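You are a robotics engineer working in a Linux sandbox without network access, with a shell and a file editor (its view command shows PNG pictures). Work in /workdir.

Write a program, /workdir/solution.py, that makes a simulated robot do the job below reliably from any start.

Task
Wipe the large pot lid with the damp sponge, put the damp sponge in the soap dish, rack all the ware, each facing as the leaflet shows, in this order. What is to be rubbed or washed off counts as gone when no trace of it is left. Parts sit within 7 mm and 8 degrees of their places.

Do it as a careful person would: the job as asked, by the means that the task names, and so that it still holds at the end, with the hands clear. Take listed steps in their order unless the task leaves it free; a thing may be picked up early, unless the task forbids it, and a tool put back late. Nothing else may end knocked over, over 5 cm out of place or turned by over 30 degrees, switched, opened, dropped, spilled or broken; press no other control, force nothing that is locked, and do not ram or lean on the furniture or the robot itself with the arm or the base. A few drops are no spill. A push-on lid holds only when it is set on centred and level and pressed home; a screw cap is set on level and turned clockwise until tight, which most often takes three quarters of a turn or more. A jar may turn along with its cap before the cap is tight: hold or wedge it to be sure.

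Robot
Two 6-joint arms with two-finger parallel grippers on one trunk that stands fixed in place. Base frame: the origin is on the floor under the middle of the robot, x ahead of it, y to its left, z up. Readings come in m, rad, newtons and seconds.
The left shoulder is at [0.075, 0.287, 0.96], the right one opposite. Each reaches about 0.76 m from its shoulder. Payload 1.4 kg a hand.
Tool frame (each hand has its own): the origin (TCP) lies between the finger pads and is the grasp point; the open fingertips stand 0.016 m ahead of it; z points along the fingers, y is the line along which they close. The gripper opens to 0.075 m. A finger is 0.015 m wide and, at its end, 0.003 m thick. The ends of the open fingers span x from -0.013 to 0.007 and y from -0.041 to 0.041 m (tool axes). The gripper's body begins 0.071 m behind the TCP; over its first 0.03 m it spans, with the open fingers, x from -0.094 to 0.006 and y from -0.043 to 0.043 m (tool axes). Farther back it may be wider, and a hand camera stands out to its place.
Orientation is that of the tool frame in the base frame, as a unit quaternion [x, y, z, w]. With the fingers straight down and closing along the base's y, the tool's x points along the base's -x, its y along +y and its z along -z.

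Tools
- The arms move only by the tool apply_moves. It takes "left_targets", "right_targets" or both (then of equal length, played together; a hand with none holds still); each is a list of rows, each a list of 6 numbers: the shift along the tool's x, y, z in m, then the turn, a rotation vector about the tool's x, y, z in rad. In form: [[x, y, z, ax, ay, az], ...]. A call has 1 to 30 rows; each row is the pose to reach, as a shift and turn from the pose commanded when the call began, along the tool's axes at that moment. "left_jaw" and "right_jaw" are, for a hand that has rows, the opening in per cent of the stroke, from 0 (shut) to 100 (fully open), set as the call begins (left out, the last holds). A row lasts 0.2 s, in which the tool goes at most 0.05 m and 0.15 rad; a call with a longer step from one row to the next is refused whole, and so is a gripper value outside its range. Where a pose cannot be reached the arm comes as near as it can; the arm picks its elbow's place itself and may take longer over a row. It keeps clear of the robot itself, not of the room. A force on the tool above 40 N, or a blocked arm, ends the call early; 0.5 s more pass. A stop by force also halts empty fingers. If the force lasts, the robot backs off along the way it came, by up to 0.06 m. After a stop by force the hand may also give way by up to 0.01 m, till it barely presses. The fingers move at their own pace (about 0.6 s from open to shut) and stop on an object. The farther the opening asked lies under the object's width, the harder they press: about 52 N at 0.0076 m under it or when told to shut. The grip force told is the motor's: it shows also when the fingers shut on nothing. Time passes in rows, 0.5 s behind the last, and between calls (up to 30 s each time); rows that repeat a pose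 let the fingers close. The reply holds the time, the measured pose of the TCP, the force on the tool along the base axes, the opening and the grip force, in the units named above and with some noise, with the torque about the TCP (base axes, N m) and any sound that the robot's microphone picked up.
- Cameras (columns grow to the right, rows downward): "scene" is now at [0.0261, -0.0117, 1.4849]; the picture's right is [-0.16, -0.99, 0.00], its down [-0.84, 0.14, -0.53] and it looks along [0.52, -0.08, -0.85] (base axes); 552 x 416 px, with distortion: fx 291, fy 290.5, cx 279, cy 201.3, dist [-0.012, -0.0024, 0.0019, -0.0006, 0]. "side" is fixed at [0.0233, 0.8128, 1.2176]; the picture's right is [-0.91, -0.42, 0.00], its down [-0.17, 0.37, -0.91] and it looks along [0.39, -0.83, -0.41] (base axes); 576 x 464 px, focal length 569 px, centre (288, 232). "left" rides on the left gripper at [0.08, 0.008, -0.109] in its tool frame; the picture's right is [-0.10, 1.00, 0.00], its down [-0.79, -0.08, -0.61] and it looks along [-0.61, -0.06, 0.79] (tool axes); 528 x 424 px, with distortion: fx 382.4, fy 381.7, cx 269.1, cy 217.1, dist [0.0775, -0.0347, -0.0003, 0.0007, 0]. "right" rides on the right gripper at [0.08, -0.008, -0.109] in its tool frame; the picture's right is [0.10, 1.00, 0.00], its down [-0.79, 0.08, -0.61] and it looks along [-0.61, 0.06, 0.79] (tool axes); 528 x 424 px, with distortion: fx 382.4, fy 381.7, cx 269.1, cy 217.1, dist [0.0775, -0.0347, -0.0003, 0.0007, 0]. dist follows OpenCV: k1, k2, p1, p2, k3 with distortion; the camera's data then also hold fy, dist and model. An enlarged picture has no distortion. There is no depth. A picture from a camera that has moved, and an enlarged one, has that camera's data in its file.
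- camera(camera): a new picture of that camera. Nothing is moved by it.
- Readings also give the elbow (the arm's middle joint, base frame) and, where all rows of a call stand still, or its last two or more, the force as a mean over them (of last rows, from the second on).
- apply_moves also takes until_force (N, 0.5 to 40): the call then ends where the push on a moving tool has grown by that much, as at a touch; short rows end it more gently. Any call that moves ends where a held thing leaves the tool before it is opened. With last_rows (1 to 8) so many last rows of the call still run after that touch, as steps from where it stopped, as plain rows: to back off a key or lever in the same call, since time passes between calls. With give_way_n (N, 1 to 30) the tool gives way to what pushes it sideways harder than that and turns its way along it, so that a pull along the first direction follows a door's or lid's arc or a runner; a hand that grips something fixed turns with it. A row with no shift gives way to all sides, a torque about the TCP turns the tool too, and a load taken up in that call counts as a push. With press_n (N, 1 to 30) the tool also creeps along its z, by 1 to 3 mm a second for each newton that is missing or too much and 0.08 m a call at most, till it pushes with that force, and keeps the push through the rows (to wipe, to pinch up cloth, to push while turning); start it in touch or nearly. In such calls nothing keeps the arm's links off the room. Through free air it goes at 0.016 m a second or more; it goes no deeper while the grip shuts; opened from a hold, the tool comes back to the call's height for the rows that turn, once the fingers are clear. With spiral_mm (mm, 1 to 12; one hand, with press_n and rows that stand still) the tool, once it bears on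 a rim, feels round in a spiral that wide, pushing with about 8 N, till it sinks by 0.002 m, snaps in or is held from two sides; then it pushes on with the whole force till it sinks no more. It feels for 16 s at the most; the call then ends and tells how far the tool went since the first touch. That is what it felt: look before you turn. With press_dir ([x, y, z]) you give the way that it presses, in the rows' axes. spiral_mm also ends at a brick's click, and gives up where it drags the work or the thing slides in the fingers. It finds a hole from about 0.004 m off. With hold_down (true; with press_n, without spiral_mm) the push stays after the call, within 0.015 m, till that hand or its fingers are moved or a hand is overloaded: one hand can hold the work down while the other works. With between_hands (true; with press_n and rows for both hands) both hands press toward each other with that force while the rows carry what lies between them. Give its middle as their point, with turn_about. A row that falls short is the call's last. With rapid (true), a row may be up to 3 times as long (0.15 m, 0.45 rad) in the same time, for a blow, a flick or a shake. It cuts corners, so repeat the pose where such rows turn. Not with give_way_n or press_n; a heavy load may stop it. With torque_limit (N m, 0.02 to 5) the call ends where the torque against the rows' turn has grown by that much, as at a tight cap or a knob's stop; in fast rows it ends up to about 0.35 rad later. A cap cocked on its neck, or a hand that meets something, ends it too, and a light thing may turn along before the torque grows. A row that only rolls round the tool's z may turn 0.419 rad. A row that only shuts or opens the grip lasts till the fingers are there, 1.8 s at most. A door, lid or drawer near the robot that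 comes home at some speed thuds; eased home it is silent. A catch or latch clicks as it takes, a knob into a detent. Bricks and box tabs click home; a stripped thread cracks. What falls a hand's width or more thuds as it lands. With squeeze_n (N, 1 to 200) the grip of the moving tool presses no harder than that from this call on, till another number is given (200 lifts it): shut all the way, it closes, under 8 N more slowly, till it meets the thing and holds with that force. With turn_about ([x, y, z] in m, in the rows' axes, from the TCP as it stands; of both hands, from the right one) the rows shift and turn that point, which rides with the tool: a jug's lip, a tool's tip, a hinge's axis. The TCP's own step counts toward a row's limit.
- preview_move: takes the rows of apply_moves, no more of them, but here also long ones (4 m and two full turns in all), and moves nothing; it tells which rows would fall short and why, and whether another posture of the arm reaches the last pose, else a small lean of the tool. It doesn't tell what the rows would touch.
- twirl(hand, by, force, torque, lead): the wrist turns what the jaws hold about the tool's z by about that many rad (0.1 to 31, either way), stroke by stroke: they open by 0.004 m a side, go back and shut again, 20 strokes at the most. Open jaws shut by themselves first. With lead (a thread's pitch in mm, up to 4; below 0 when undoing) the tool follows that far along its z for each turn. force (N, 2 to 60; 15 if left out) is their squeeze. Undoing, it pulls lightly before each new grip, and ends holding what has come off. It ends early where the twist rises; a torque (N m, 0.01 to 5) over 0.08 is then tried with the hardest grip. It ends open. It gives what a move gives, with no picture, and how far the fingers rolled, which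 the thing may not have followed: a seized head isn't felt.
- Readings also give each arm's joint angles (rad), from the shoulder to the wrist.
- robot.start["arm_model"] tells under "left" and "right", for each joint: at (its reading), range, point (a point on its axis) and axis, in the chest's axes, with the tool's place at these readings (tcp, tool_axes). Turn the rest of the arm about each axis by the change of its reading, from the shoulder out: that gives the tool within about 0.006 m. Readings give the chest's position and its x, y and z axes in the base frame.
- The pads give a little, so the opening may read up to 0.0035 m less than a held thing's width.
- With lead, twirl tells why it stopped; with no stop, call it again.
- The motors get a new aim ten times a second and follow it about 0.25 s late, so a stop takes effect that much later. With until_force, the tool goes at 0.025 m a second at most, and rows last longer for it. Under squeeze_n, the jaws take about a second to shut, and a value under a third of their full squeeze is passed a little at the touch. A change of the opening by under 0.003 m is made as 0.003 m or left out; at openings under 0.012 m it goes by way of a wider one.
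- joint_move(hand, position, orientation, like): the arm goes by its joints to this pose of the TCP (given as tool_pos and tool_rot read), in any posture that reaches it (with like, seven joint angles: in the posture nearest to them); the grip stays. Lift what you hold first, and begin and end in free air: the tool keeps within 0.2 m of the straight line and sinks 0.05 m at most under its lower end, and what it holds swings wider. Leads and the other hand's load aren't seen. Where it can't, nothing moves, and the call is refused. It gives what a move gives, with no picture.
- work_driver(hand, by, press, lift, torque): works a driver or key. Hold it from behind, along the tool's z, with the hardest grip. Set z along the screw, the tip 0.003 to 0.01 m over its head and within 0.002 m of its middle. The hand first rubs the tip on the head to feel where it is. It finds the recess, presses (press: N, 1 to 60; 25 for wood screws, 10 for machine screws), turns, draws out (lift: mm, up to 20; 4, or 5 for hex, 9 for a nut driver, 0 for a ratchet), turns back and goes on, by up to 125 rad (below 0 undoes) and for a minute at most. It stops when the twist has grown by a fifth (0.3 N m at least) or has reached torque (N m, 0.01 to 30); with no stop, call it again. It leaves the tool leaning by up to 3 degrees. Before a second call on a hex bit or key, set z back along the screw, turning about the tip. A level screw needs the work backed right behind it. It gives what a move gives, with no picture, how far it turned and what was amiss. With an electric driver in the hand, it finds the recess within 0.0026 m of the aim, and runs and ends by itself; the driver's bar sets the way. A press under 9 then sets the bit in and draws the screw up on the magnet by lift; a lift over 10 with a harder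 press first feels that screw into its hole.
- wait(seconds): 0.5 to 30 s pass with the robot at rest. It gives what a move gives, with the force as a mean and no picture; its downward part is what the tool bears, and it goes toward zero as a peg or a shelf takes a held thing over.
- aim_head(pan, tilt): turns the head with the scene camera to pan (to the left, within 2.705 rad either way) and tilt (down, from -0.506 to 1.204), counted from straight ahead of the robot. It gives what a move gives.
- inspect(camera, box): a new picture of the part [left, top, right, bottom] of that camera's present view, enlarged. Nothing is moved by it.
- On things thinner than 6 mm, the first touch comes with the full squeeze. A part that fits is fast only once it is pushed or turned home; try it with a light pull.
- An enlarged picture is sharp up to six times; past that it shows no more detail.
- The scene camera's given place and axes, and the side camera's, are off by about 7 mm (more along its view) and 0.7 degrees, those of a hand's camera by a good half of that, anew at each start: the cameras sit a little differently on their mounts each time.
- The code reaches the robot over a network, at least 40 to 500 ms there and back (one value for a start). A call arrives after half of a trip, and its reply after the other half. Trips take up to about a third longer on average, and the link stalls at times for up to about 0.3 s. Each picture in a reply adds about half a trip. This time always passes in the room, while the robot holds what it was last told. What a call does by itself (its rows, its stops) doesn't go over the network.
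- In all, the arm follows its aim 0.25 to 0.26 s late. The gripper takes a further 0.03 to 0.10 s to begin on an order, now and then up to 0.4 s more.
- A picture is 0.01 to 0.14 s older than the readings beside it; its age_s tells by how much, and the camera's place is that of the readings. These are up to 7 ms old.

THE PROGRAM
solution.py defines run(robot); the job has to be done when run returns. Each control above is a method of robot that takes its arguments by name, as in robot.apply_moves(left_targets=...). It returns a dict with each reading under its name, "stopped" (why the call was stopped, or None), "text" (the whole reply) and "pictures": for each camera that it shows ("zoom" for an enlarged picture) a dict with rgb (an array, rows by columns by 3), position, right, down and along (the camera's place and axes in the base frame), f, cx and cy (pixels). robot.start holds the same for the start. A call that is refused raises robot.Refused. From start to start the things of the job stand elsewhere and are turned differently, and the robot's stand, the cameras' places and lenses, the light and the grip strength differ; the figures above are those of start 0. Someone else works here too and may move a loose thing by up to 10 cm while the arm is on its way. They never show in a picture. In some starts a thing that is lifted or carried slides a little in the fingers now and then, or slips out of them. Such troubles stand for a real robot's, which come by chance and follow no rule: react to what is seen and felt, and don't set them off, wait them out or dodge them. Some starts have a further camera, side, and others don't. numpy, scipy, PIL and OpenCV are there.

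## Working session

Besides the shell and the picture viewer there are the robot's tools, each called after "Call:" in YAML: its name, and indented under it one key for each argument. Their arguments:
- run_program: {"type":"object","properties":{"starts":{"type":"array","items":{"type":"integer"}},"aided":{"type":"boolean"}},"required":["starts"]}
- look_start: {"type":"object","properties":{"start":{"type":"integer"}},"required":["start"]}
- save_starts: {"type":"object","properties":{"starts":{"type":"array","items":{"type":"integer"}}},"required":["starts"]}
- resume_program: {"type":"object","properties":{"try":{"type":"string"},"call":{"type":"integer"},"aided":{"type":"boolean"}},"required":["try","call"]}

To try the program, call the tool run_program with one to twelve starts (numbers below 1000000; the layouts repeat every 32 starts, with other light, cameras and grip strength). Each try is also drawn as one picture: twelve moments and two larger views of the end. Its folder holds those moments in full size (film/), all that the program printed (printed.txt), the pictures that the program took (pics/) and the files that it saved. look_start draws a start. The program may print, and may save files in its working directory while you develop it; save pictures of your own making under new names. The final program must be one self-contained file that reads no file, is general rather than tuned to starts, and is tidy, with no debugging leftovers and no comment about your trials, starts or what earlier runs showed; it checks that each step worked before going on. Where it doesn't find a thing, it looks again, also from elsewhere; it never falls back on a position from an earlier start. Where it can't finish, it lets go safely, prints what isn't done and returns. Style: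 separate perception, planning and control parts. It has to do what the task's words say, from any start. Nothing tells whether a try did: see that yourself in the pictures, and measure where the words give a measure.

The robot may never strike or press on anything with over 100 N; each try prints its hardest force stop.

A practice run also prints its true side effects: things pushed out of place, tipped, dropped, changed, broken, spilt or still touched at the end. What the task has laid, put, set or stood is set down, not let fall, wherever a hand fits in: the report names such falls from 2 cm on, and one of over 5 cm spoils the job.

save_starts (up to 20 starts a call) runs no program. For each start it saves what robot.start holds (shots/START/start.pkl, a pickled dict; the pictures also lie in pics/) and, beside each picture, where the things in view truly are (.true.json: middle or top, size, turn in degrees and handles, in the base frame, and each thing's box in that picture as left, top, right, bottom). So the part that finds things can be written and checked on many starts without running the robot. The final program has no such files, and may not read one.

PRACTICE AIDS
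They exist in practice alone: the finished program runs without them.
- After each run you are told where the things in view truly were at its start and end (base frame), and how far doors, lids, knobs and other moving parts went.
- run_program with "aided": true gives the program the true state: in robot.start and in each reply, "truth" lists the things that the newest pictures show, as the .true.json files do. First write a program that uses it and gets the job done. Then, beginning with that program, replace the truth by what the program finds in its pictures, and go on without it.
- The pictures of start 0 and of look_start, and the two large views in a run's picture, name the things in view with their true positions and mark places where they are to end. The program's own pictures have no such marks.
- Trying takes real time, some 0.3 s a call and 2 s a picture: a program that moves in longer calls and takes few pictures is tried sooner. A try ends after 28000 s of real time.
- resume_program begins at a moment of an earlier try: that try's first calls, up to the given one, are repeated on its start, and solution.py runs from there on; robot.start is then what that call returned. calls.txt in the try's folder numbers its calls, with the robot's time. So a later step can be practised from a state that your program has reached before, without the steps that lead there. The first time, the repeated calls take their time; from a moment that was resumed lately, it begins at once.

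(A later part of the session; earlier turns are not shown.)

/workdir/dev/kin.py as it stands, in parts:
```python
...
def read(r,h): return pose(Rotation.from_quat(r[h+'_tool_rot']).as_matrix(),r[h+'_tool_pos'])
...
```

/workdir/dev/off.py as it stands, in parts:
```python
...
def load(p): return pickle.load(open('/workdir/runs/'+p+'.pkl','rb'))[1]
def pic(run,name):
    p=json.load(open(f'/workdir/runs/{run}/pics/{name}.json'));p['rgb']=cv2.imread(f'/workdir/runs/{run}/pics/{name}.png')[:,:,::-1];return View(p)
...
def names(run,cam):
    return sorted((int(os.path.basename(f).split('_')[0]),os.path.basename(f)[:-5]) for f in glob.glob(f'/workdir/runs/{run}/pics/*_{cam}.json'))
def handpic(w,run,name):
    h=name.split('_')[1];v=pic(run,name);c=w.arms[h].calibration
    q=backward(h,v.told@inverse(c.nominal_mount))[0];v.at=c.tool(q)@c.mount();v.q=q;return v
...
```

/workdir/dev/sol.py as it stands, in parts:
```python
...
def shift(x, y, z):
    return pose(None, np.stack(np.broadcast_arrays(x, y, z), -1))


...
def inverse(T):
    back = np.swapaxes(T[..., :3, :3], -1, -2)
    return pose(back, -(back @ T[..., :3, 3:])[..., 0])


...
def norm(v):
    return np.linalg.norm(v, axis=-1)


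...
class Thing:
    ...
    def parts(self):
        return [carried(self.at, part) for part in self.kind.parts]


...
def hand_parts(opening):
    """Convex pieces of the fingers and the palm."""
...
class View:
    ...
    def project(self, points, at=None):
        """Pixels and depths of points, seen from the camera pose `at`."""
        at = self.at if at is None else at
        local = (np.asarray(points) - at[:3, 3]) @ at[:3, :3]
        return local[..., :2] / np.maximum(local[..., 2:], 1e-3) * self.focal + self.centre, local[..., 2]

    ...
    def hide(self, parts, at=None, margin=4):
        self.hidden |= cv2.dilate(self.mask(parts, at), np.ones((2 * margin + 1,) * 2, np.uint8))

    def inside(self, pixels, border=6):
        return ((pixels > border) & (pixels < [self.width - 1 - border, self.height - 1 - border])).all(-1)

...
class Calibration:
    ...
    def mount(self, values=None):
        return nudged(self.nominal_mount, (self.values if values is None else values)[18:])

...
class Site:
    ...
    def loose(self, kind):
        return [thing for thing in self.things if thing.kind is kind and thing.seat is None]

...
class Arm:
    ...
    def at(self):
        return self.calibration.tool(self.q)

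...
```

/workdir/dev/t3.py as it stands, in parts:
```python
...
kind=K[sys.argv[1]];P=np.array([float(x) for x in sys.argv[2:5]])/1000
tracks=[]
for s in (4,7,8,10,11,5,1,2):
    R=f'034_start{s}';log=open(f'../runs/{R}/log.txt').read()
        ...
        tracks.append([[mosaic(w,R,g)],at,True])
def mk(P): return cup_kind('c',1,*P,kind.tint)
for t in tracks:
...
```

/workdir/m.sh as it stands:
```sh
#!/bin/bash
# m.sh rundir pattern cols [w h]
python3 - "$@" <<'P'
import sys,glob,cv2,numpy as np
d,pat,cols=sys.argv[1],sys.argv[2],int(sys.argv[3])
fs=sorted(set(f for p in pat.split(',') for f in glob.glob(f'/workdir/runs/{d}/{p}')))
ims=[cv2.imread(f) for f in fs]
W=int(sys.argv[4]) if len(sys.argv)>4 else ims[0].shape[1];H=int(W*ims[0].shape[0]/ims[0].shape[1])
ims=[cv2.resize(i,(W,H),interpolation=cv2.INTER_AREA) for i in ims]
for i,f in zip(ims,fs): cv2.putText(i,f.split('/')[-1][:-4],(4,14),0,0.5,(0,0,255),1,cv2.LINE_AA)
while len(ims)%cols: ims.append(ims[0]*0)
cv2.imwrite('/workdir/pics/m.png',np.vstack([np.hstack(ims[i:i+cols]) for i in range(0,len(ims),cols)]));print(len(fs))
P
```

View /workdir/pics/m.png

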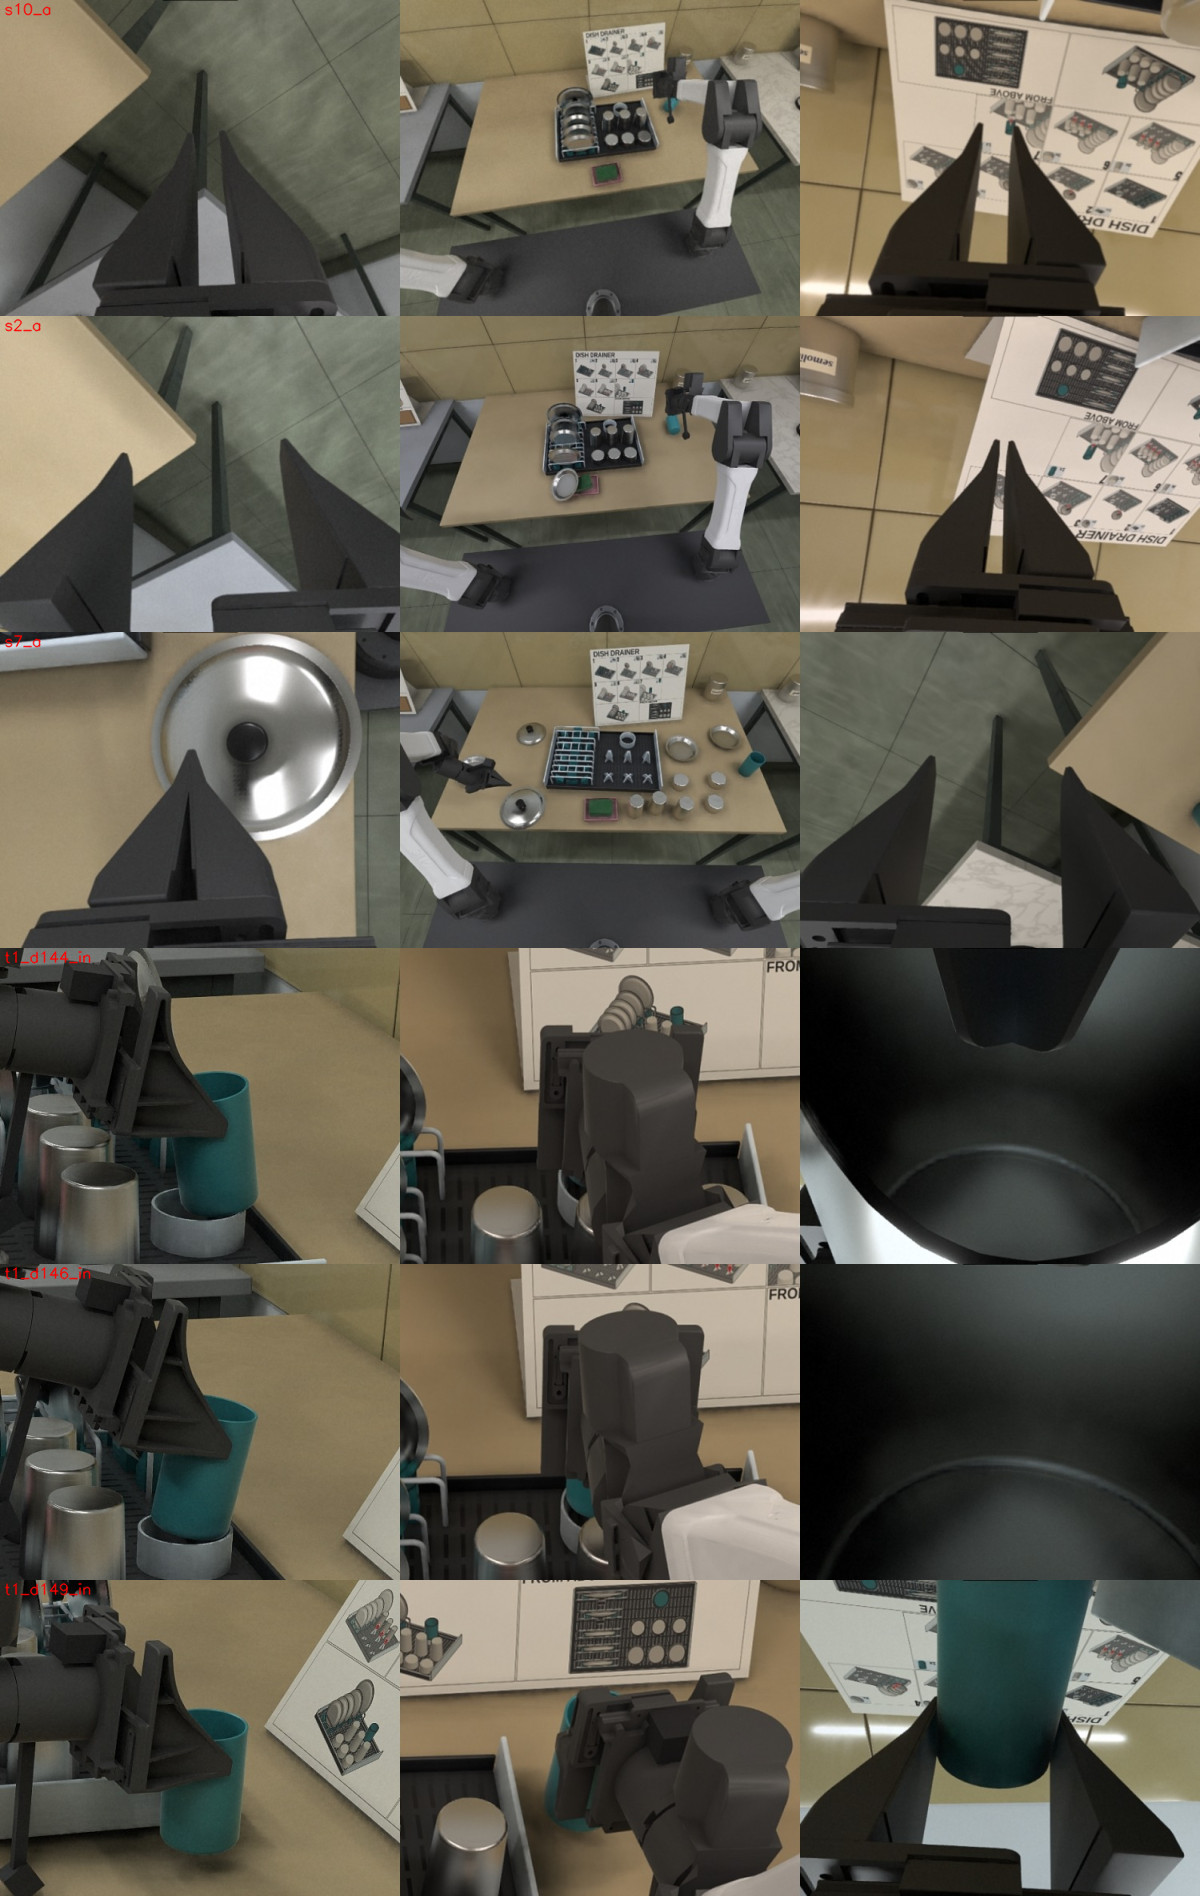

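```bash
cd /workdir && ls runs/034_start4/pics | grep png | wc -l; ls runs/034_start4/pics | grep png | sed 's/.png//' | head -50 | tr '\n' ' '; echo; ls runs/034_start4/pics | grep png | sed 's/.png//' | tail -12 | tr '\n' ' '; du -sh runs; df -h /workdir | tail -1
```

```text
241
000_left 000_right 000_scene 000_side 004_scene 005_zoom 006_zoom 007_zoom 008_zoom 009_zoom 010_zoom 011_zoom 012_zoom 013_zoom 014_zoom 016_zoom 017_zoom 018_zoom 021_left 024_left 028_left 032_left 035_left 037_left 042_left 048_right 051_right 054_right 057_right 059_right 063_right 066_right 070_right 074_right 088_left 093_left 107_left 128_left 146_left 165_left 172_left 192_left 210_left 230_left 242_left 243_left 248_right 249_right 263_left 267_left 
797_zoom 798_zoom 799_zoom 800_zoom 801_zoom 802_zoom 803_zoom 804_zoom 805_zoom 806_zoom 807_zoom 808_zoom 4.2G	runs
/dev/vda        252G  6.2G   75G   8% /
```

```bash
cd /workdir/dev && python3 - <<'E'
s=open('t3.py').read()
a=s.index("for s in (4,7");b=s.index("def mk(P)")
s=s[:a]+'''for s in (4,7,8,10,11,5,1,2,6,9):
    R=f'034_start{s}';n=min(int(os.path.basename(f)[1:-4]) for f in glob.glob(f'../runs/{R}/c*.pkl'));w=load(f'{R}/c{n}')
    J=lambda nm:json.load(open(f'../runs/{R}/pics/{nm}.json'))
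    hs=[(k,nm,w.site.base@np.r_[J(nm)['position'],1]) for k,nm in names(R,'right') if k>300]
    zs=[pic(R,nm) for k,nm in names(R,'zoom') if k<20]
    for v in zs: v.at=w.scene.at@inverse(w.scene.told)@v.told
    for t in w.site.loose(kind):
        vs=[]
        for k,nm,p in hs:
            if norm(p[:3]-t.at[:3,3])<0.33 and len(vs)<2:
                v=handpic(w,R,nm);v.hide(hand_parts(0.075),w.arms['right'].calibration.mount(),4)
                d=(inverse(v.at@inverse(w.arms['right'].calibration.mount()))@t.at@shift(0,0,kind.height*.7))[:3,3]
                if abs(d[1])<0.008 and 0.03<d[2]<0.2 and abs(d[0])<0.07: vs.append(v)
        z=[v for v in zs if v.inside(v.project(t.parts[0])[0]).all()]
        if len(vs)==2 and z: tracks+=[[vs,t.at,False],[z,t.at,True]]
print(len(tracks))
'''+s[b:]
open('t3.py','w').write(s)
E
rm -f ../runs/tmp/*; (python3 t3.py tumbler 28.5 25 84 > a.txt 2>&1 & python3 t3.py bowl 31.5 29 34 > b.txt 2>&1; wait); cat a.txt b.txt; python3 t3.py "cutlery cup" 27 28.3 90; cd ..; ./m.sh tmp '*' 1 900
```

```text
42
tumbler [29.06 24.29 82.63] 10835 0.3968999534845352
[[ 1.21  3.11  3.25 -1.5  -0.39  0.1  -0.6   1.68  4.4   0.99  0.03  1.59  0.91  6.62  0.82  4.07 -1.22 -1.35  0.32  1.58  1.55]
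 [-0.63 -0.54  0.13 -1.22 -0.12  1.01 -1.09 -0.8  -0.13 -0.08  0.3   0.51 -1.52  0.23 -2.76 -3.59  0.5   0.89 -3.64 -0.18 -2.51]
 [ 0.66  0.19  0.93  1.78  3.8   2.01  1.87  1.77 -0.38  1.38  2.01  1.16  0.97 -0.67  2.55 -0.89  1.36  4.26  1.38  0.95  0.9 ]]
60
bowl [32.55 28.49 33.03] 17180 0.47061997558921576
[[ 2.44 -0.26  1.01 -0.93  4.15  0.16  3.72 -0.91 -2.62  0.6  -0.23  2.67  3.43  0.28 -4.02  6.31  0.09  2.44  3.36  2.86  1.76  0.22  1.92  3.79 -1.55  1.29 -1.09  1.55 -1.34  1.3 ]
 [-1.53  0.67  0.17 -1.31  0.36  0.22  3.29 -3.22 -5.62 -1.97 -1.13 -4.79  2.27  1.73 -2.94  0.83 -2.36  1.58 -0.4  -2.07 -3.66 -1.34  2.28  5.   -5.22 -1.87 -1.29  0.71 -5.99 -0.82]
 [ 1.27  3.31  2.02  5.    2.66  4.72 -3.66  3.37 -2.88  3.93  3.73 -1.5  -0.71  4.92  4.42 -0.45  3.91  5.89  5.02  4.75  4.07  5.77  3.61 -2.14  2.22  2.11  2.02 -2.08  3.35  2.49]]
8
cutlery cup [27.16 28.24 88.8 ] 2373 0.4605778865516186
[[-2.95 -1.72 -3.4  -2.99]
 [ 0.97  0.78  0.55  0.84]
 [ 4.92  4.55  5.11  1.65]]
3
```

View /workdir/pics/m.png

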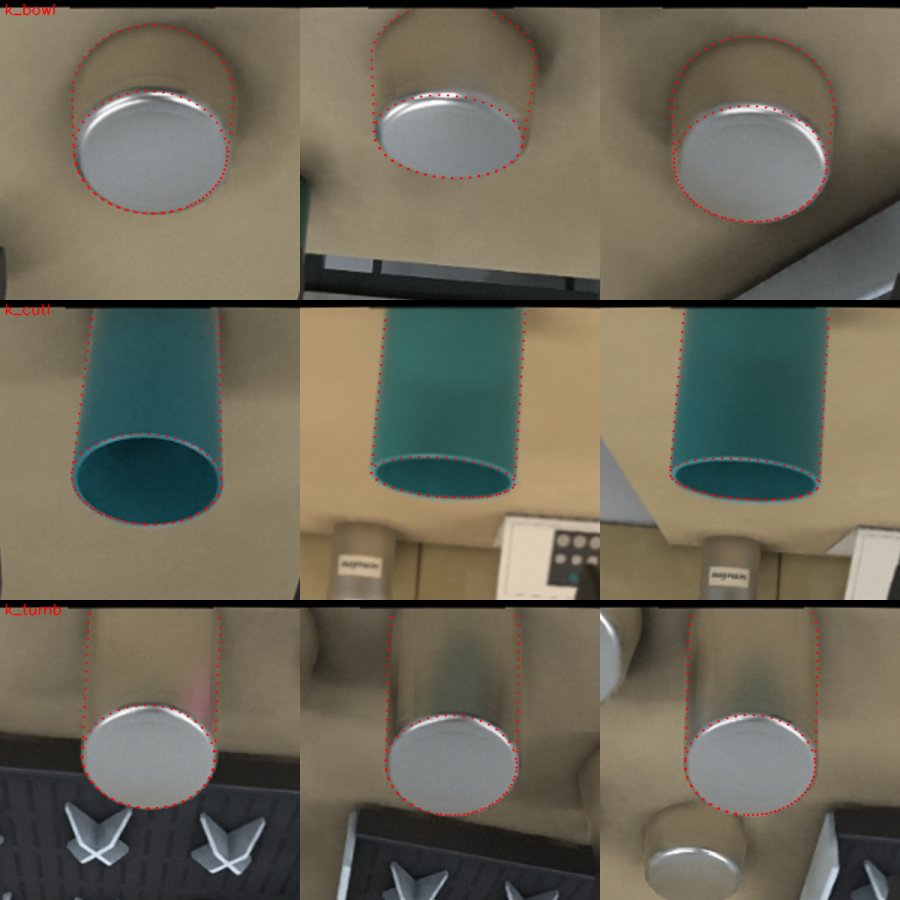

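```bash
cd /workdir && for s in 0 1 2 3 4 5 6 7 8 9 10 11; do grep -B4 "left the tool\|not in the fingers" runs/034_start$s/log.txt | grep -v "^--\|^   at\|SAVED\|sighted\|fit " | sed "s/^/$s /; s/ w[0-9]* p[0-9]*//; s/  */ /g; s/miss \[[^]]*\]//; s/<lambda>>//; s/the commanded pose.*\['/['/" | cut -c1-170; done; grep -h "thud\|sound" runs/034_start*/log.txt | cut -c1-60,150-330 | head; echo; grep "hover\|lifted\|  shut" runs/034_start7/log.txt | grep "small lid" | cut -c1-100; grep -h -A1 "hover [tbsl]" runs/034_start*/log.txt | grep fit | tr -d '[]' | awk '{n=NF; x=$(n-6); z=$(n-4); w=$(n-2); k=$2; c[k]++; if (x*x+z*z>64 || w*w>10000) print k, $(n-7), x, z, w}' | head -40 | tr '\n' ';'
```

```text
2 shut cutlery cup open 57.0 F [-0.2 -0.2 0. ]  [] t 1622 c1186
2 lifted cutlery cup open 57.0 F [ 0.1 -0.2 -1.4]  [] t 1626 c1189
2 call 1190 apply_moves t 1630.6 stopped in row 15 (right hand): the held thing left the tool; ['stopped in row 15 (right hand): the held thing left the tool; the command
7 shut large lid open 29.3 F [-0.2 0.7 0.1]  [] t 502 c313
7 lifted large lid open 29.0 F [ 0. 0.9 -3.1]  [] t 506 c316
7 call 317 apply_moves t 508.5 stopped in row 5 (left hand): the held thing left the tool; ['stopped in row 5 (left hand): the held thing left the tool; the commanded pos
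7 MOVE left small lid [397.1 390.4 -0. ] to [656.7 113.5 89. ] merit 2.31 lean 39 t 1068 c751
7 shut small lid open 29.0 F [ 0.1 -1.2 0. ]  [] t 1092 c764
7 call 766 apply_moves t 1095.3 stopped in row 7 (left hand): the held thing left the tool; ['stopped in row 7 (left hand): the held thing left the tool; the commanded po
7 lifted small lid open 0.0 F [-0.5 -0.1 -0.1]  [] t 1096 c767
7 TROUBLE the small lid is not in the fingers t 1096 c767 rack_one>carry>take>check_grip
7 MOVE left small lid [390.7 389.6 -0. ] to [656.7 113.5 89. ] merit 2.31 lean 39 t 1106 c790
7 shut small lid open 29.0 F [-0.6 0.1 -0.2]  [] t 1130 c803
7 call 805 apply_moves t 1132.5 stopped in row 6 (left hand): the held thing left the tool; ['stopped in row 6 (left hand): the held thing left the tool; the commanded po
7 lifted small lid open 0.0 F [0.1 1.1 0.7]  [] t 1134 c806
7 TROUBLE the small lid is not in the fingers t 1134 c806 rack_one>carry>take>check_grip
10 shut cutlery cup open 56.6 F [-1.1 0.3 0.9]  [] t 1297 c861
10 lifted cutlery cup open 56.3 F [ 0.3 0.8 -1.5]  [] t 1300 c864
10 call 865 apply_moves t 1304.1 stopped in row 12 (right hand): the held thing left the tool; ['stopped in row 12 (right hand): the held thing left the tool; the command
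11 call 726 apply_moves t 1399.9 stopped in row 6 (right hand): the force on the tool changed by as much as was asked; the commanded pose now lies on the row's line, as f
11 in plate open 9.0 F [ 0.2 -2.7 5. ]  ['21.6'] t 1400 c726
11 TROUBLE the plate is not in the fingers t 1400 c729 rack_one>carry>put>lower>check_grip

  shut small lid open 29.3 F [-1.8  0.1 -0.3] miss [-0.7  0.9 -0.8 -5.4  7.9  6.9] [] t 1048 c725 w2
  lifted small lid open 29.0 F [ 0.1  0.  -1.9] miss [-3.7 -0.1 -4.9 -9.2 16.2  6.3] [] t 1052 c728 
  hover small lid open 29.0 F [ 1.3  0.5 -2.8] miss [-6.5 -5.  -1.5 -4.  12.5  5.7] [] t 1056 c729 w
  shut small lid open 29.0 F [ 0.1 -1.2  0. ] miss [ 2.   0.3  2.  -3.4 -6.4 -1.8] [] t 1092 c764 w2
  lifted small lid open 0.0 F [-0.5 -0.1 -0.1] miss [ 0.2  0.2  7.1 -1.7 -6.  -1.7] [] t 1096 c767 w
  shut small lid open 29.0 F [-0.6  0.1 -0.2] miss [ 0.8 -0.3 -0.5 -1.1  0.6  0.4] [] t 1130 c803 w2
  lifted small lid open 0.0 F [0.1 1.1 0.7] miss [ -0.5  -0.7   4.  -13.5  10.6   3.9] [] t 1134 c80
  shut small lid open 29.0 F [-0.2 -1.1 -0.9] miss [ -1.6  -1.5   0.5 -11.9   4.8   4.9] [] t 1164 c
  lifted small lid open 28.7 F [ 0.3 -0.2 -1. ] miss [ -1.9  -2.9  -0.3 -12.5   7.7   7.3] [] t 1169
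  hover small lid open 28.7 F [ 1.3 -0.1 -0.5] miss [-3.8 -0.  -3.2 -4.5 21.3 -5.9] [] t 1175 c843 w
bowl 0.69 7.7 0.8 200.1;tumbler 0.79 4.6 1. 144.3;bowl 0.63 9.2 5.7 188.1;tumbler 0.81 9.2 -21.4 124.9;tumbler 0.79 7.5 -0.5 151.8;bowl 0.71 7.7 -0.4 196.5;bowl 0.70 6.9 2.1 189.5;tumbler 0.65 5.5 -1.2 170.;bowl 0.72 7.5 4.3 220.7;tumbler 0.78 19.4 -27.7 149.7;bowl 0.69 4.3 3.2 196.4;large 0.74 -2.4 -8.6 -0.8;large 0.78 4.9 7. 6.3;tumbler 0.72 5.6 1.3 128.6;tumbler 0.69 2.2 6.4 131.5;bowl 0.72 3.7 3.7 163.5;tumbler 0.76 6.3 2.2 149.;bowl 0.70 5.4 4.5 192.;
```

```bash
cd /workdir && ls && wc -l src/*.py && cat build.sh && cat src/00_geometry.py src/10_models.py
```

```text
__pycache__
build.sh
dev
m.sh
pics
runs
shots
solution.py
src
start0
   149 src/00_geometry.py
   227 src/10_models.py
   285 src/20_camera.py
   167 src/30_things.py
   128 src/40_kinematics.py
   140 src/50_planning.py
   125 src/60_grasps.py
   224 src/65_strategy.py
   114 src/70_control.py
   136 src/80_workplace.py
   165 src/85_steps.py
   193 src/90_job.py
  2053 total
#!/bin/bash
# build.sh [experiment.py] : joins src/*.py into solution.py; with an experiment the TRACE lines stay in
cd /workdir; cat src/*.py | grep -v '^ *TRACE(' > dev/sol.py; cp dev/sol.py solution.py
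if [ -n "$1" ]; then cat src/*.py dev/debug.py "$1" > solution.py; fi
python3 -m py_compile solution.py
"""Wipe the large pot lid, put the sponge in the soap dish and load the dish drainer.

Parts: geometry, models of the things, perception, kinematics and calibration,
planning, control, and the job itself.  The world frame is the robot's base frame
as the scene camera sees it, lowered so that the table top is z = 0.
"""
from dataclasses import dataclass, replace
from functools import cached_property

import cv2
import numpy as np
from scipy.spatial.transform import Rotation

# ======================================================================================
# Geometry
# ======================================================================================

X, Y, Z = np.eye(3)
HANDS = ("left", "right")


class Trouble(Exception):
    """A step did not work out as planned."""


def pose(rotation=None, position=(0.0, 0.0, 0.0)):
    """Homogeneous transforms; both arguments may be stacks."""
    rotation = np.eye(3) if rotation is None else np.asarray(rotation, float)
    position = np.asarray(position, float)
    out = np.zeros(np.broadcast_shapes(rotation.shape[:-2], position.shape[:-1]) + (4, 4))
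    out[..., :3, :3], out[..., :3, 3], out[..., 3, 3] = rotation, position, 1.0
    return out


def shift(x, y, z):
    return pose(None, np.stack(np.broadcast_arrays(x, y, z), -1))


def matrix(rotvec):
    rotvec = np.asarray(rotvec, float)
    return Rotation.from_rotvec(rotvec.reshape(-1, 3)).as_matrix().reshape(rotvec.shape + (3,))


def rotvec(rotation):
    return Rotation.from_matrix(rotation.reshape(-1, 3, 3)).as_rotvec().reshape(rotation.shape[:-1])


def spin(axis, angle):
    return pose(matrix(np.multiply.outer(angle, axis)))


def inverse(T):
    back = np.swapaxes(T[..., :3, :3], -1, -2)
    return pose(back, -(back @ T[..., :3, 3:])[..., 0])


def carried(T, points):
    """The points (n, 3) moved by each of the transforms."""
    return np.asarray(points) @ np.swapaxes(T[..., :3, :3], -1, -2) + T[..., None, :3, 3]


def nudged(T, step):
    """T shifted by step[:3] and turned about its own origin by step[3:], in the outer axes."""
    step = np.asarray(step, float)
    return pose(matrix(step[..., 3:]) @ T[..., :3, :3], T[..., :3, 3] + step[..., :3])


def gap(A, B):
    """The step that nudges B onto A."""
    turn = rotvec(A[..., :3, :3] @ np.swapaxes(B[..., :3, :3], -1, -2))
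    return np.concatenate([A[..., :3, 3] - B[..., :3, 3], turn], -1)


def between(A, B, count):
    """Poses on the straight way from A (left out) to B."""
    return nudged(A, np.multiply.outer(np.arange(1, count + 1) / count, gap(B, A)))


def norm(v):
    return np.linalg.norm(v, axis=-1)


def heading(T):
    return np.arctan2(T[..., 1, 0], T[..., 0, 0])


def angle_between(a, b):
    return np.arccos(np.clip((a * b).sum(-1) / (norm(a) * norm(b)), -1.0, 1.0))


def degrees(first, last, step):
    return np.radians(np.arange(first, last + 1e-6, step))


def tool_pose(position, yaw=0.0, lean=0.0, roll=0.0):
    """Fingers down, then leaning by `lean` toward the heading `yaw`, rolled about themselves."""
    down = pose(np.diag([-1.0, 1.0, -1.0]))
    return pose(None, position) @ spin(Z, yaw) @ spin(-Y, lean) @ down @ spin(Z, roll)


def corners(xs, ys, zs):
    return np.array([[x, y, z] for x in xs for y in ys for z in zs], float)


def circle(radius, z=0.0, count=32, centre=(0.0, 0.0)):
    a = np.arange(count) * 2 * np.pi / count
    return np.c_[centre[0] + radius * np.cos(a), centre[1] + radius * np.sin(a), np.full(count, z)]


def rod(a, b, radius):
    a, b = np.array(a, float), np.array(b, float)
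    u = np.cross(b - a, [0.3, 0.5, 0.8])
    v = np.cross(b - a, u)
    ring = circle(radius, 0.0, 12)[:, :2] @ np.array([u / norm(u), v / norm(v)])
    return np.vstack([a + ring, b + ring])


@dataclass
class Solid:
    """A box (three half sizes) or a cylinder about z (radius, half height) at a pose."""
    at: np.ndarray
    half: tuple

    def moved(self, T):
        return Solid(T @ self.at, self.half)

    def distance(self, points):
        p = (points - self.at[:3, 3]) @ self.at[:3, :3]
        if len(self.half) == 2:
            p = np.stack([np.hypot(p[..., 0], p[..., 1]), p[..., 2]], -1)
        d = np.abs(p) - self.half
        return norm(np.maximum(d, 0.0)) + np.minimum(d.max(-1), 0.0)

    def hull(self):
        h = self.half
        if len(h) == 2:
            return carried(self.at, np.vstack([circle(h[0], -h[1], 24), circle(h[0], h[1], 24)]))
        return carried(self.at, corners((-h[0], h[0]), (-h[1], h[1]), (-h[2], h[2])))


def block(xs, ys, zs):
    spans = np.array([xs, ys, zs], float)
    return Solid(pose(None, spans.mean(1)), tuple(np.abs(spans[:, 1] - spans[:, 0]) / 2))


def drum(radius, low, high, centre=(0.0, 0.0)):
    return Solid(shift(centre[0], centre[1], (low + high) / 2), (radius, (high - low) / 2))


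# ======================================================================================
# Models: the drainer, the ware and the hand (m)
# ======================================================================================

# The drainer's frame: origin on the table under its middle, x toward the large lid's slot,
# y toward the wire slots.
TRAY_X, TRAY_Y, TRAY_FLOOR, TRAY_WALL = 0.139, 0.222, 0.0153, 0.0472
SLOT_Y, WIRE_Z, WIRE_RADIUS = 0.121, 0.0629, 0.0021
SLOTS = ((0.1251, 0.1015, 0.093), (0.0641, 0.0384, 0.078), (-0.0011, -0.0247, 0.078),
         (-0.0513, -0.0749, 0.078), (-0.1015, -0.1251, 0.078))  # rear wire, front wire, half length
PEG_YS = (-0.0209, -0.0981, -0.1753)
TALL_PEG, SHORT_PEG = (0.0, 0.022, 0.0071, 0.0653), (-0.0925, 0.0255, 0.012, 0.0374)  # x, foot, tip, top
RING_AT, RING_RADIUS, RING_TOP = (0.0922, -0.0981), 0.0336, 0.0444


def drainer_white_parts():
    """The drainer's white pieces, each as the corners of a convex body."""
    parts = []
    for k, (rear, front, half) in enumerate(SLOTS):
        for side in (-1, 1):
            bend = [(0.0, WIRE_Z), (half - 0.007, WIRE_Z), (half - 0.002, WIRE_Z - 0.002),
                    (half, WIRE_Z - 0.007), (half, TRAY_FLOOR)]
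            for x in (rear, front):
                way = [(x, SLOT_Y + side * y, z) for y, z in bend]
                parts += [rod(a, b, WIRE_RADIUS) for a, b in zip(way, way[1:])]
            if k + 1 < len(SLOTS):
                for y in (SLOT_Y + side * 0.016, SLOT_Y + side * 0.048):
                    parts.append(rod((front, y, WIRE_Z), (SLOTS[k + 1][0], y, WIRE_Z), WIRE_RADIUS))
    for x, foot, tip, top in (TALL_PEG, SHORT_PEG):
        fin = np.vstack([corners((-foot, foot), (-0.0014, 0.0014), (TRAY_FLOOR, TRAY_FLOOR + 0.0045)),
                         corners((-tip, tip), (-0.0014, 0.0014), (top,))])
        parts += [carried(shift(x, y, 0.0) @ spin(Z, a), fin) for y in PEG_YS for a in (-np.pi / 4, np.pi / 4)]
    parts.append(np.vstack([circle(RING_RADIUS, z, 32, RING_AT) for z in (TRAY_FLOOR, RING_TOP)]))
    parts += [corners((0.0, x), (y, y - np.sign(y) * 0.003), (TRAY_FLOOR, TRAY_WALL))
              for x in (-TRAY_X, TRAY_X) for y in (-TRAY_Y, TRAY_Y)]
    return parts


SKIM = 0.008  # floors count as this much lower, because fingertips are meant to come close to them
DRAINER_WHITE = drainer_white_parts()
DRAINER_DARK = [corners((x, x + 2 * TRAY_X / 3), (y, y + TRAY_Y / 2), (TRAY_FLOOR,))
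                for x in np.arange(3) * 2 * TRAY_X / 3 - TRAY_X for y in np.arange(4) * TRAY_Y / 2 - TRAY_Y]
DRAINER_SOLIDS = (
    [block((-TRAY_X, TRAY_X), (-TRAY_Y, TRAY_Y), (0.0, TRAY_FLOOR - SKIM)),
     block((-0.127, 0.127), (SLOT_Y - 0.08, SLOT_Y + 0.08), (0.0, WIRE_Z + WIRE_RADIUS)),
     block((0.099, 0.127), (SLOT_Y - 0.095, SLOT_Y + 0.095), (0.0, WIRE_Z + WIRE_RADIUS)),
     drum(RING_RADIUS, 0.0, RING_TOP, RING_AT)]
    + [block((s * TRAY_X, s * (TRAY_X - 0.003)), (-TRAY_Y, TRAY_Y), (0.0, 0.025)) for s in (-1, 1)]
    + [block((-TRAY_X, TRAY_X), (s * TRAY_Y, s * (TRAY_Y - 0.003)), (0.0, TRAY_WALL)) for s in (-1, 1)]
    + [drum((foot + 2 * tip) / 3, 0.0, top, (x, y)) for x, foot, tip, top in (TALL_PEG, SHORT_PEG) for y in PEG_YS])

KNOB_RADIUS, KNOB_LOW, KNOB_TOP = 0.015, 0.025, 0.037
PLATE_RADIUS, PLATE_HEIGHT, FLANGE_Z = 0.0697, 0.015, 0.0137
DOME_RADIUS, DOME_TOP = 0.205, 0.0157
SPONGE_SIZE, DISH_SIZE, DISH_FLOOR = (0.085, 0.0555, 0.028), (0.119, 0.085, 0.016), 0.002


@dataclass(eq=False)
class Kind:
    """A sort of thing; its frame is on the table under its middle, as it lies at the start.

    solids: its bulk.  parts: convex bodies that give its outline.  lines: closed edges
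    that show within the outline from above.  tint: the name of its colour, at the height `height`.
    """
    name: str
    count: int
    radius: float
    height: float
    tint: str
    solids: list
    parts: list
    lines: list
    round: bool = True


def turned(*profile):
    return np.vstack([circle(radius, z, 48) for radius, z in profile])


def oblong(x, y, z, corner):
    ring = circle(corner, z, 16)
    return ring + np.sign(circle(1.0, 0.0, 16) @ matrix(0.01 * Z).T) * [x / 2 - corner, y / 2 - corner, 0.0]


def lid_kind(name, radius):
    solids = [drum(radius, 0.0, 0.003), drum(radius - 0.015, 0.0, 0.01), drum(radius * 0.55, 0.0, 0.015),
              drum(KNOB_RADIUS, 0.0, KNOB_TOP)]
    parts = [turned((radius, 0.0012)), turned((radius - 0.008, 0.0012), (0.55 * radius, 0.011), (0.015, 0.0155)),
             turned((KNOB_RADIUS, KNOB_LOW), (KNOB_RADIUS, KNOB_TOP))]
    return Kind(name, 1, radius, KNOB_TOP, "black", solids, parts, [turned((radius - 0.008, 0.0012))])


def cup_kind(name, count, foot, top, height, tint):
    solids = [drum(foot, 0.0, height / 2), drum((foot + 2 * top) / 3, 0.0, height)]
    return Kind(name, count, max(foot, top), height, tint, solids, [turned((foot, 0.0), (top, height))], [turned((top, height))])


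def box_kind(name, size, corner, tint, hollow=False):
    x, y, z = size
    solids = [block((-x / 2, x / 2), (-y / 2, y / 2), (0.0, DISH_FLOOR if hollow else z))]
    for s in (-1, 1) if hollow else ():
        solids += [block((s * x / 2, s * (x / 2 - 0.002)), (-y / 2, y / 2), (0.0, z)),
                   block((-x / 2, x / 2), (s * y / 2, s * (y / 2 - 0.002)), (0.0, z))]
    return Kind(name, 1, np.hypot(x, y) / 2, z, tint, solids,
                [np.vstack([oblong(x, y, 0.0, corner), oblong(x, y, z, corner)])], [oblong(x, y, z, corner)], False)


LARGE_LID, SMALL_LID = lid_kind("large lid", 0.085), lid_kind("small lid", 0.07)
PLATE = Kind("plate", 3, PLATE_RADIUS, PLATE_HEIGHT, "any",
             [drum(0.055, 0.0, PLATE_HEIGHT), drum(PLATE_RADIUS, 0.01, PLATE_HEIGHT)],
             [turned((PLATE_RADIUS, 0.0147), (0.061, 0.0125)), turned((0.0505, 0.0), (0.061, 0.0125))],
             [turned((0.0607, 0.0131)), turned((0.0503, 0.0013))])
TUMBLER = cup_kind("tumbler", 3, 0.028, 0.0243, 0.08, "steel")
BOWL = cup_kind("bowl", 3, 0.031, 0.0287, 0.0305, "steel")
CADDY = cup_kind("cutlery cup", 1, 0.0265, 0.0275, 0.09, "teal")
SPONGE = box_kind("sponge", SPONGE_SIZE, 0.009, "green")
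DISH = box_kind("soap dish", DISH_SIZE, 0.001, "pink or green", hollow=True)
KINDS = (SPONGE, DISH, LARGE_LID, SMALL_LID, PLATE, TUMBLER, BOWL, CADDY)


@dataclass(eq=False)
class Thing:
    """A thing and its pose in the world; `seat` is the place in the drainer that it has been put in, perhaps askew."""
    kind: Kind
    at: np.ndarray
    seat: "Seat" = None
    askew: bool = False

    @property
    def solids(self):
        return [solid.moved(self.at) for solid in self.kind.solids]

    @property
    def parts(self):
        return [carried(self.at, part) for part in self.kind.parts]


def missing_from(things):
    """The kind of each thing of the job that is not among these."""
    return [kind for kind in KINDS for _ in range(kind.count - sum(thing.kind is kind for thing in things))]


@dataclass(eq=False)
class Seat:
    """A pose that a thing is to take; `ridge` is the height of what surrounds it or goes into it there.

    host: the loose thing that bears it there.  rest: in the drainer, the pose that it settles in when let go.
    """
    kind: Kind
    at: np.ndarray
    ridge: float = 0.0
    any_way_round: bool = True
    host: Thing = None
    rest: np.ndarray = None

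    @property
    def racked(self):
        return self.rest is not None


def seats_in(drainer):
    """Where the leaflet wants the ware, in its order.  Lids and plates sink against the front wires of their slots."""
    places = []
    for kind, (rear, _, _) in zip((LARGE_LID, SMALL_LID, PLATE, PLATE, PLATE), SLOTS):
        foot = shift(rear - 0.0045, SLOT_Y, 0.019)
        upright = shift(0.0, 0.0, kind.radius) @ (spin(Y, np.pi / 2) @ shift(0.0, 0.0, -FLANGE_Z) if kind is PLATE else spin(-Y, np.pi / 2))
        places.append((kind, foot @ upright, WIRE_Z, foot @ shift(0.002, 0.0, -0.0015) @ spin(-Y, np.radians(6)) @ upright))
    for kind, (x, _, _, top) in ((TUMBLER, TALL_PEG), (BOWL, SHORT_PEG)):
        places += [(kind, shift(x, y, TRAY_FLOOR + 0.001), top, shift(x, y, TRAY_FLOOR + 0.006)) for y in PEG_YS]
    places.append((CADDY, shift(*RING_AT, TRAY_FLOOR), RING_TOP, shift(*RING_AT, TRAY_FLOOR)))
    return [Seat(kind, drainer @ at, ridge, rest=drainer @ rest) for kind, at, ridge, rest in places]


def seat_in_dish(dish):
    return Seat(SPONGE, dish.at @ shift(0.0, 0.0, DISH_FLOOR), dish.kind.height, host=dish)


def lies_in(sponge, dish):
    outline_ = carried(inverse(dish.at) @ sponge.at, sponge.kind.lines[0])
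    return bool((np.abs(outline_[:, :2]) < np.array(DISH_SIZE[:2]) / 2).all())


def sponge_on_dome(angles, slope):
    """Poses of the sponge, in the large lid's frame, that lie on the dome with one end toward the knob."""
    return (shift(0.0, 0.0, DOME_TOP - DOME_RADIUS) @ spin(Z, angles) @ spin(Y, slope)
            @ shift(0.064 - DOME_RADIUS * slope, 0.0, DOME_RADIUS) @ spin(Z, np.pi))


def seat_on_dome(lid, facing):
    """The sponge at rest on the large lid and the table, on the side of the heading `facing`."""
    return Seat(SPONGE, pose(None, lid.at[:3, 3]) @ sponge_on_dome(facing, np.radians(10)), KNOB_TOP, host=lid)


STROKE, FINGER_TIP = 0.075, 0.016
FINGER_SECTIONS = ((0.016, -0.006, 0.003), (0.008, -0.012, 0.0042), (0.0, -0.018, 0.0055), (-0.016, -0.031, 0.008),
                   (-0.026, -0.05, 0.013), (-0.036, -0.068, 0.018), (-0.048, -0.095, 0.022),
                   (-0.06, -0.095, 0.024), (-0.072, -0.095, 0.024))  # z, x of the slanted edge, thickness


def fingertip_parts(opening):
    """The last 32 mm of both fingers, as the hand's camera sees them."""
    h = opening / 2
    return [np.array([[0.0054, s * h, 0.016], [-0.0056, s * h, 0.016], [-0.0292, s * h, -0.016], [0.007, s * h, -0.016],
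                      [0.0054, s * (h + 0.0029), 0.017], [0.007, s * (h + 0.0079), -0.016]]) for s in (-1, 1)]


def hand_parts(opening):
    """Convex pieces of the fingers and the palm."""
    parts = [corners((-0.096, 0.006), (-0.043, 0.043), (-0.058, -0.09))]
    for s in (-1, 1):
        slabs = [corners((x, 0.007), (s * opening / 2, s * (opening / 2 + t)), (z,)) for z, x, t in FINGER_SECTIONS]
        parts += [np.vstack(slabs[:4]), np.vstack(slabs[3:])]
    return parts


def hand_points(opening):
    """Points on the surface of the hand with its camera, in the tool frame."""
    points = [corners(np.linspace(x, 0.007, 2 + int((0.007 - x) / 0.02)), (s * opening / 2, s * (opening / 2 + t)), (z,))
              for z, x, t in FINGER_SECTIONS for s in (-1, 1)]
    points.append(corners(np.linspace(-0.096, 0.005, 5), np.linspace(-0.043, 0.043, 5), (-0.061, -0.09)))
    points += [circle(0.031, z, 8, (-0.045, 0.0)) for z in (-0.11, -0.135, -0.16, -0.18, -0.2)]
    points.append(corners(np.linspace(0.0, 0.075, 6), (0.0,), (-0.118, -0.128)))
    points.append(corners((0.071, 0.105), (-0.021, 0.0, 0.021), (-0.121,)))
    points.append(corners((0.088,), (-0.021, 0.0, 0.021), (-0.104, -0.138)))
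    return np.vstack(points + [corners((-0.096,), (-0.022, 0.022), (-0.112,))])
```

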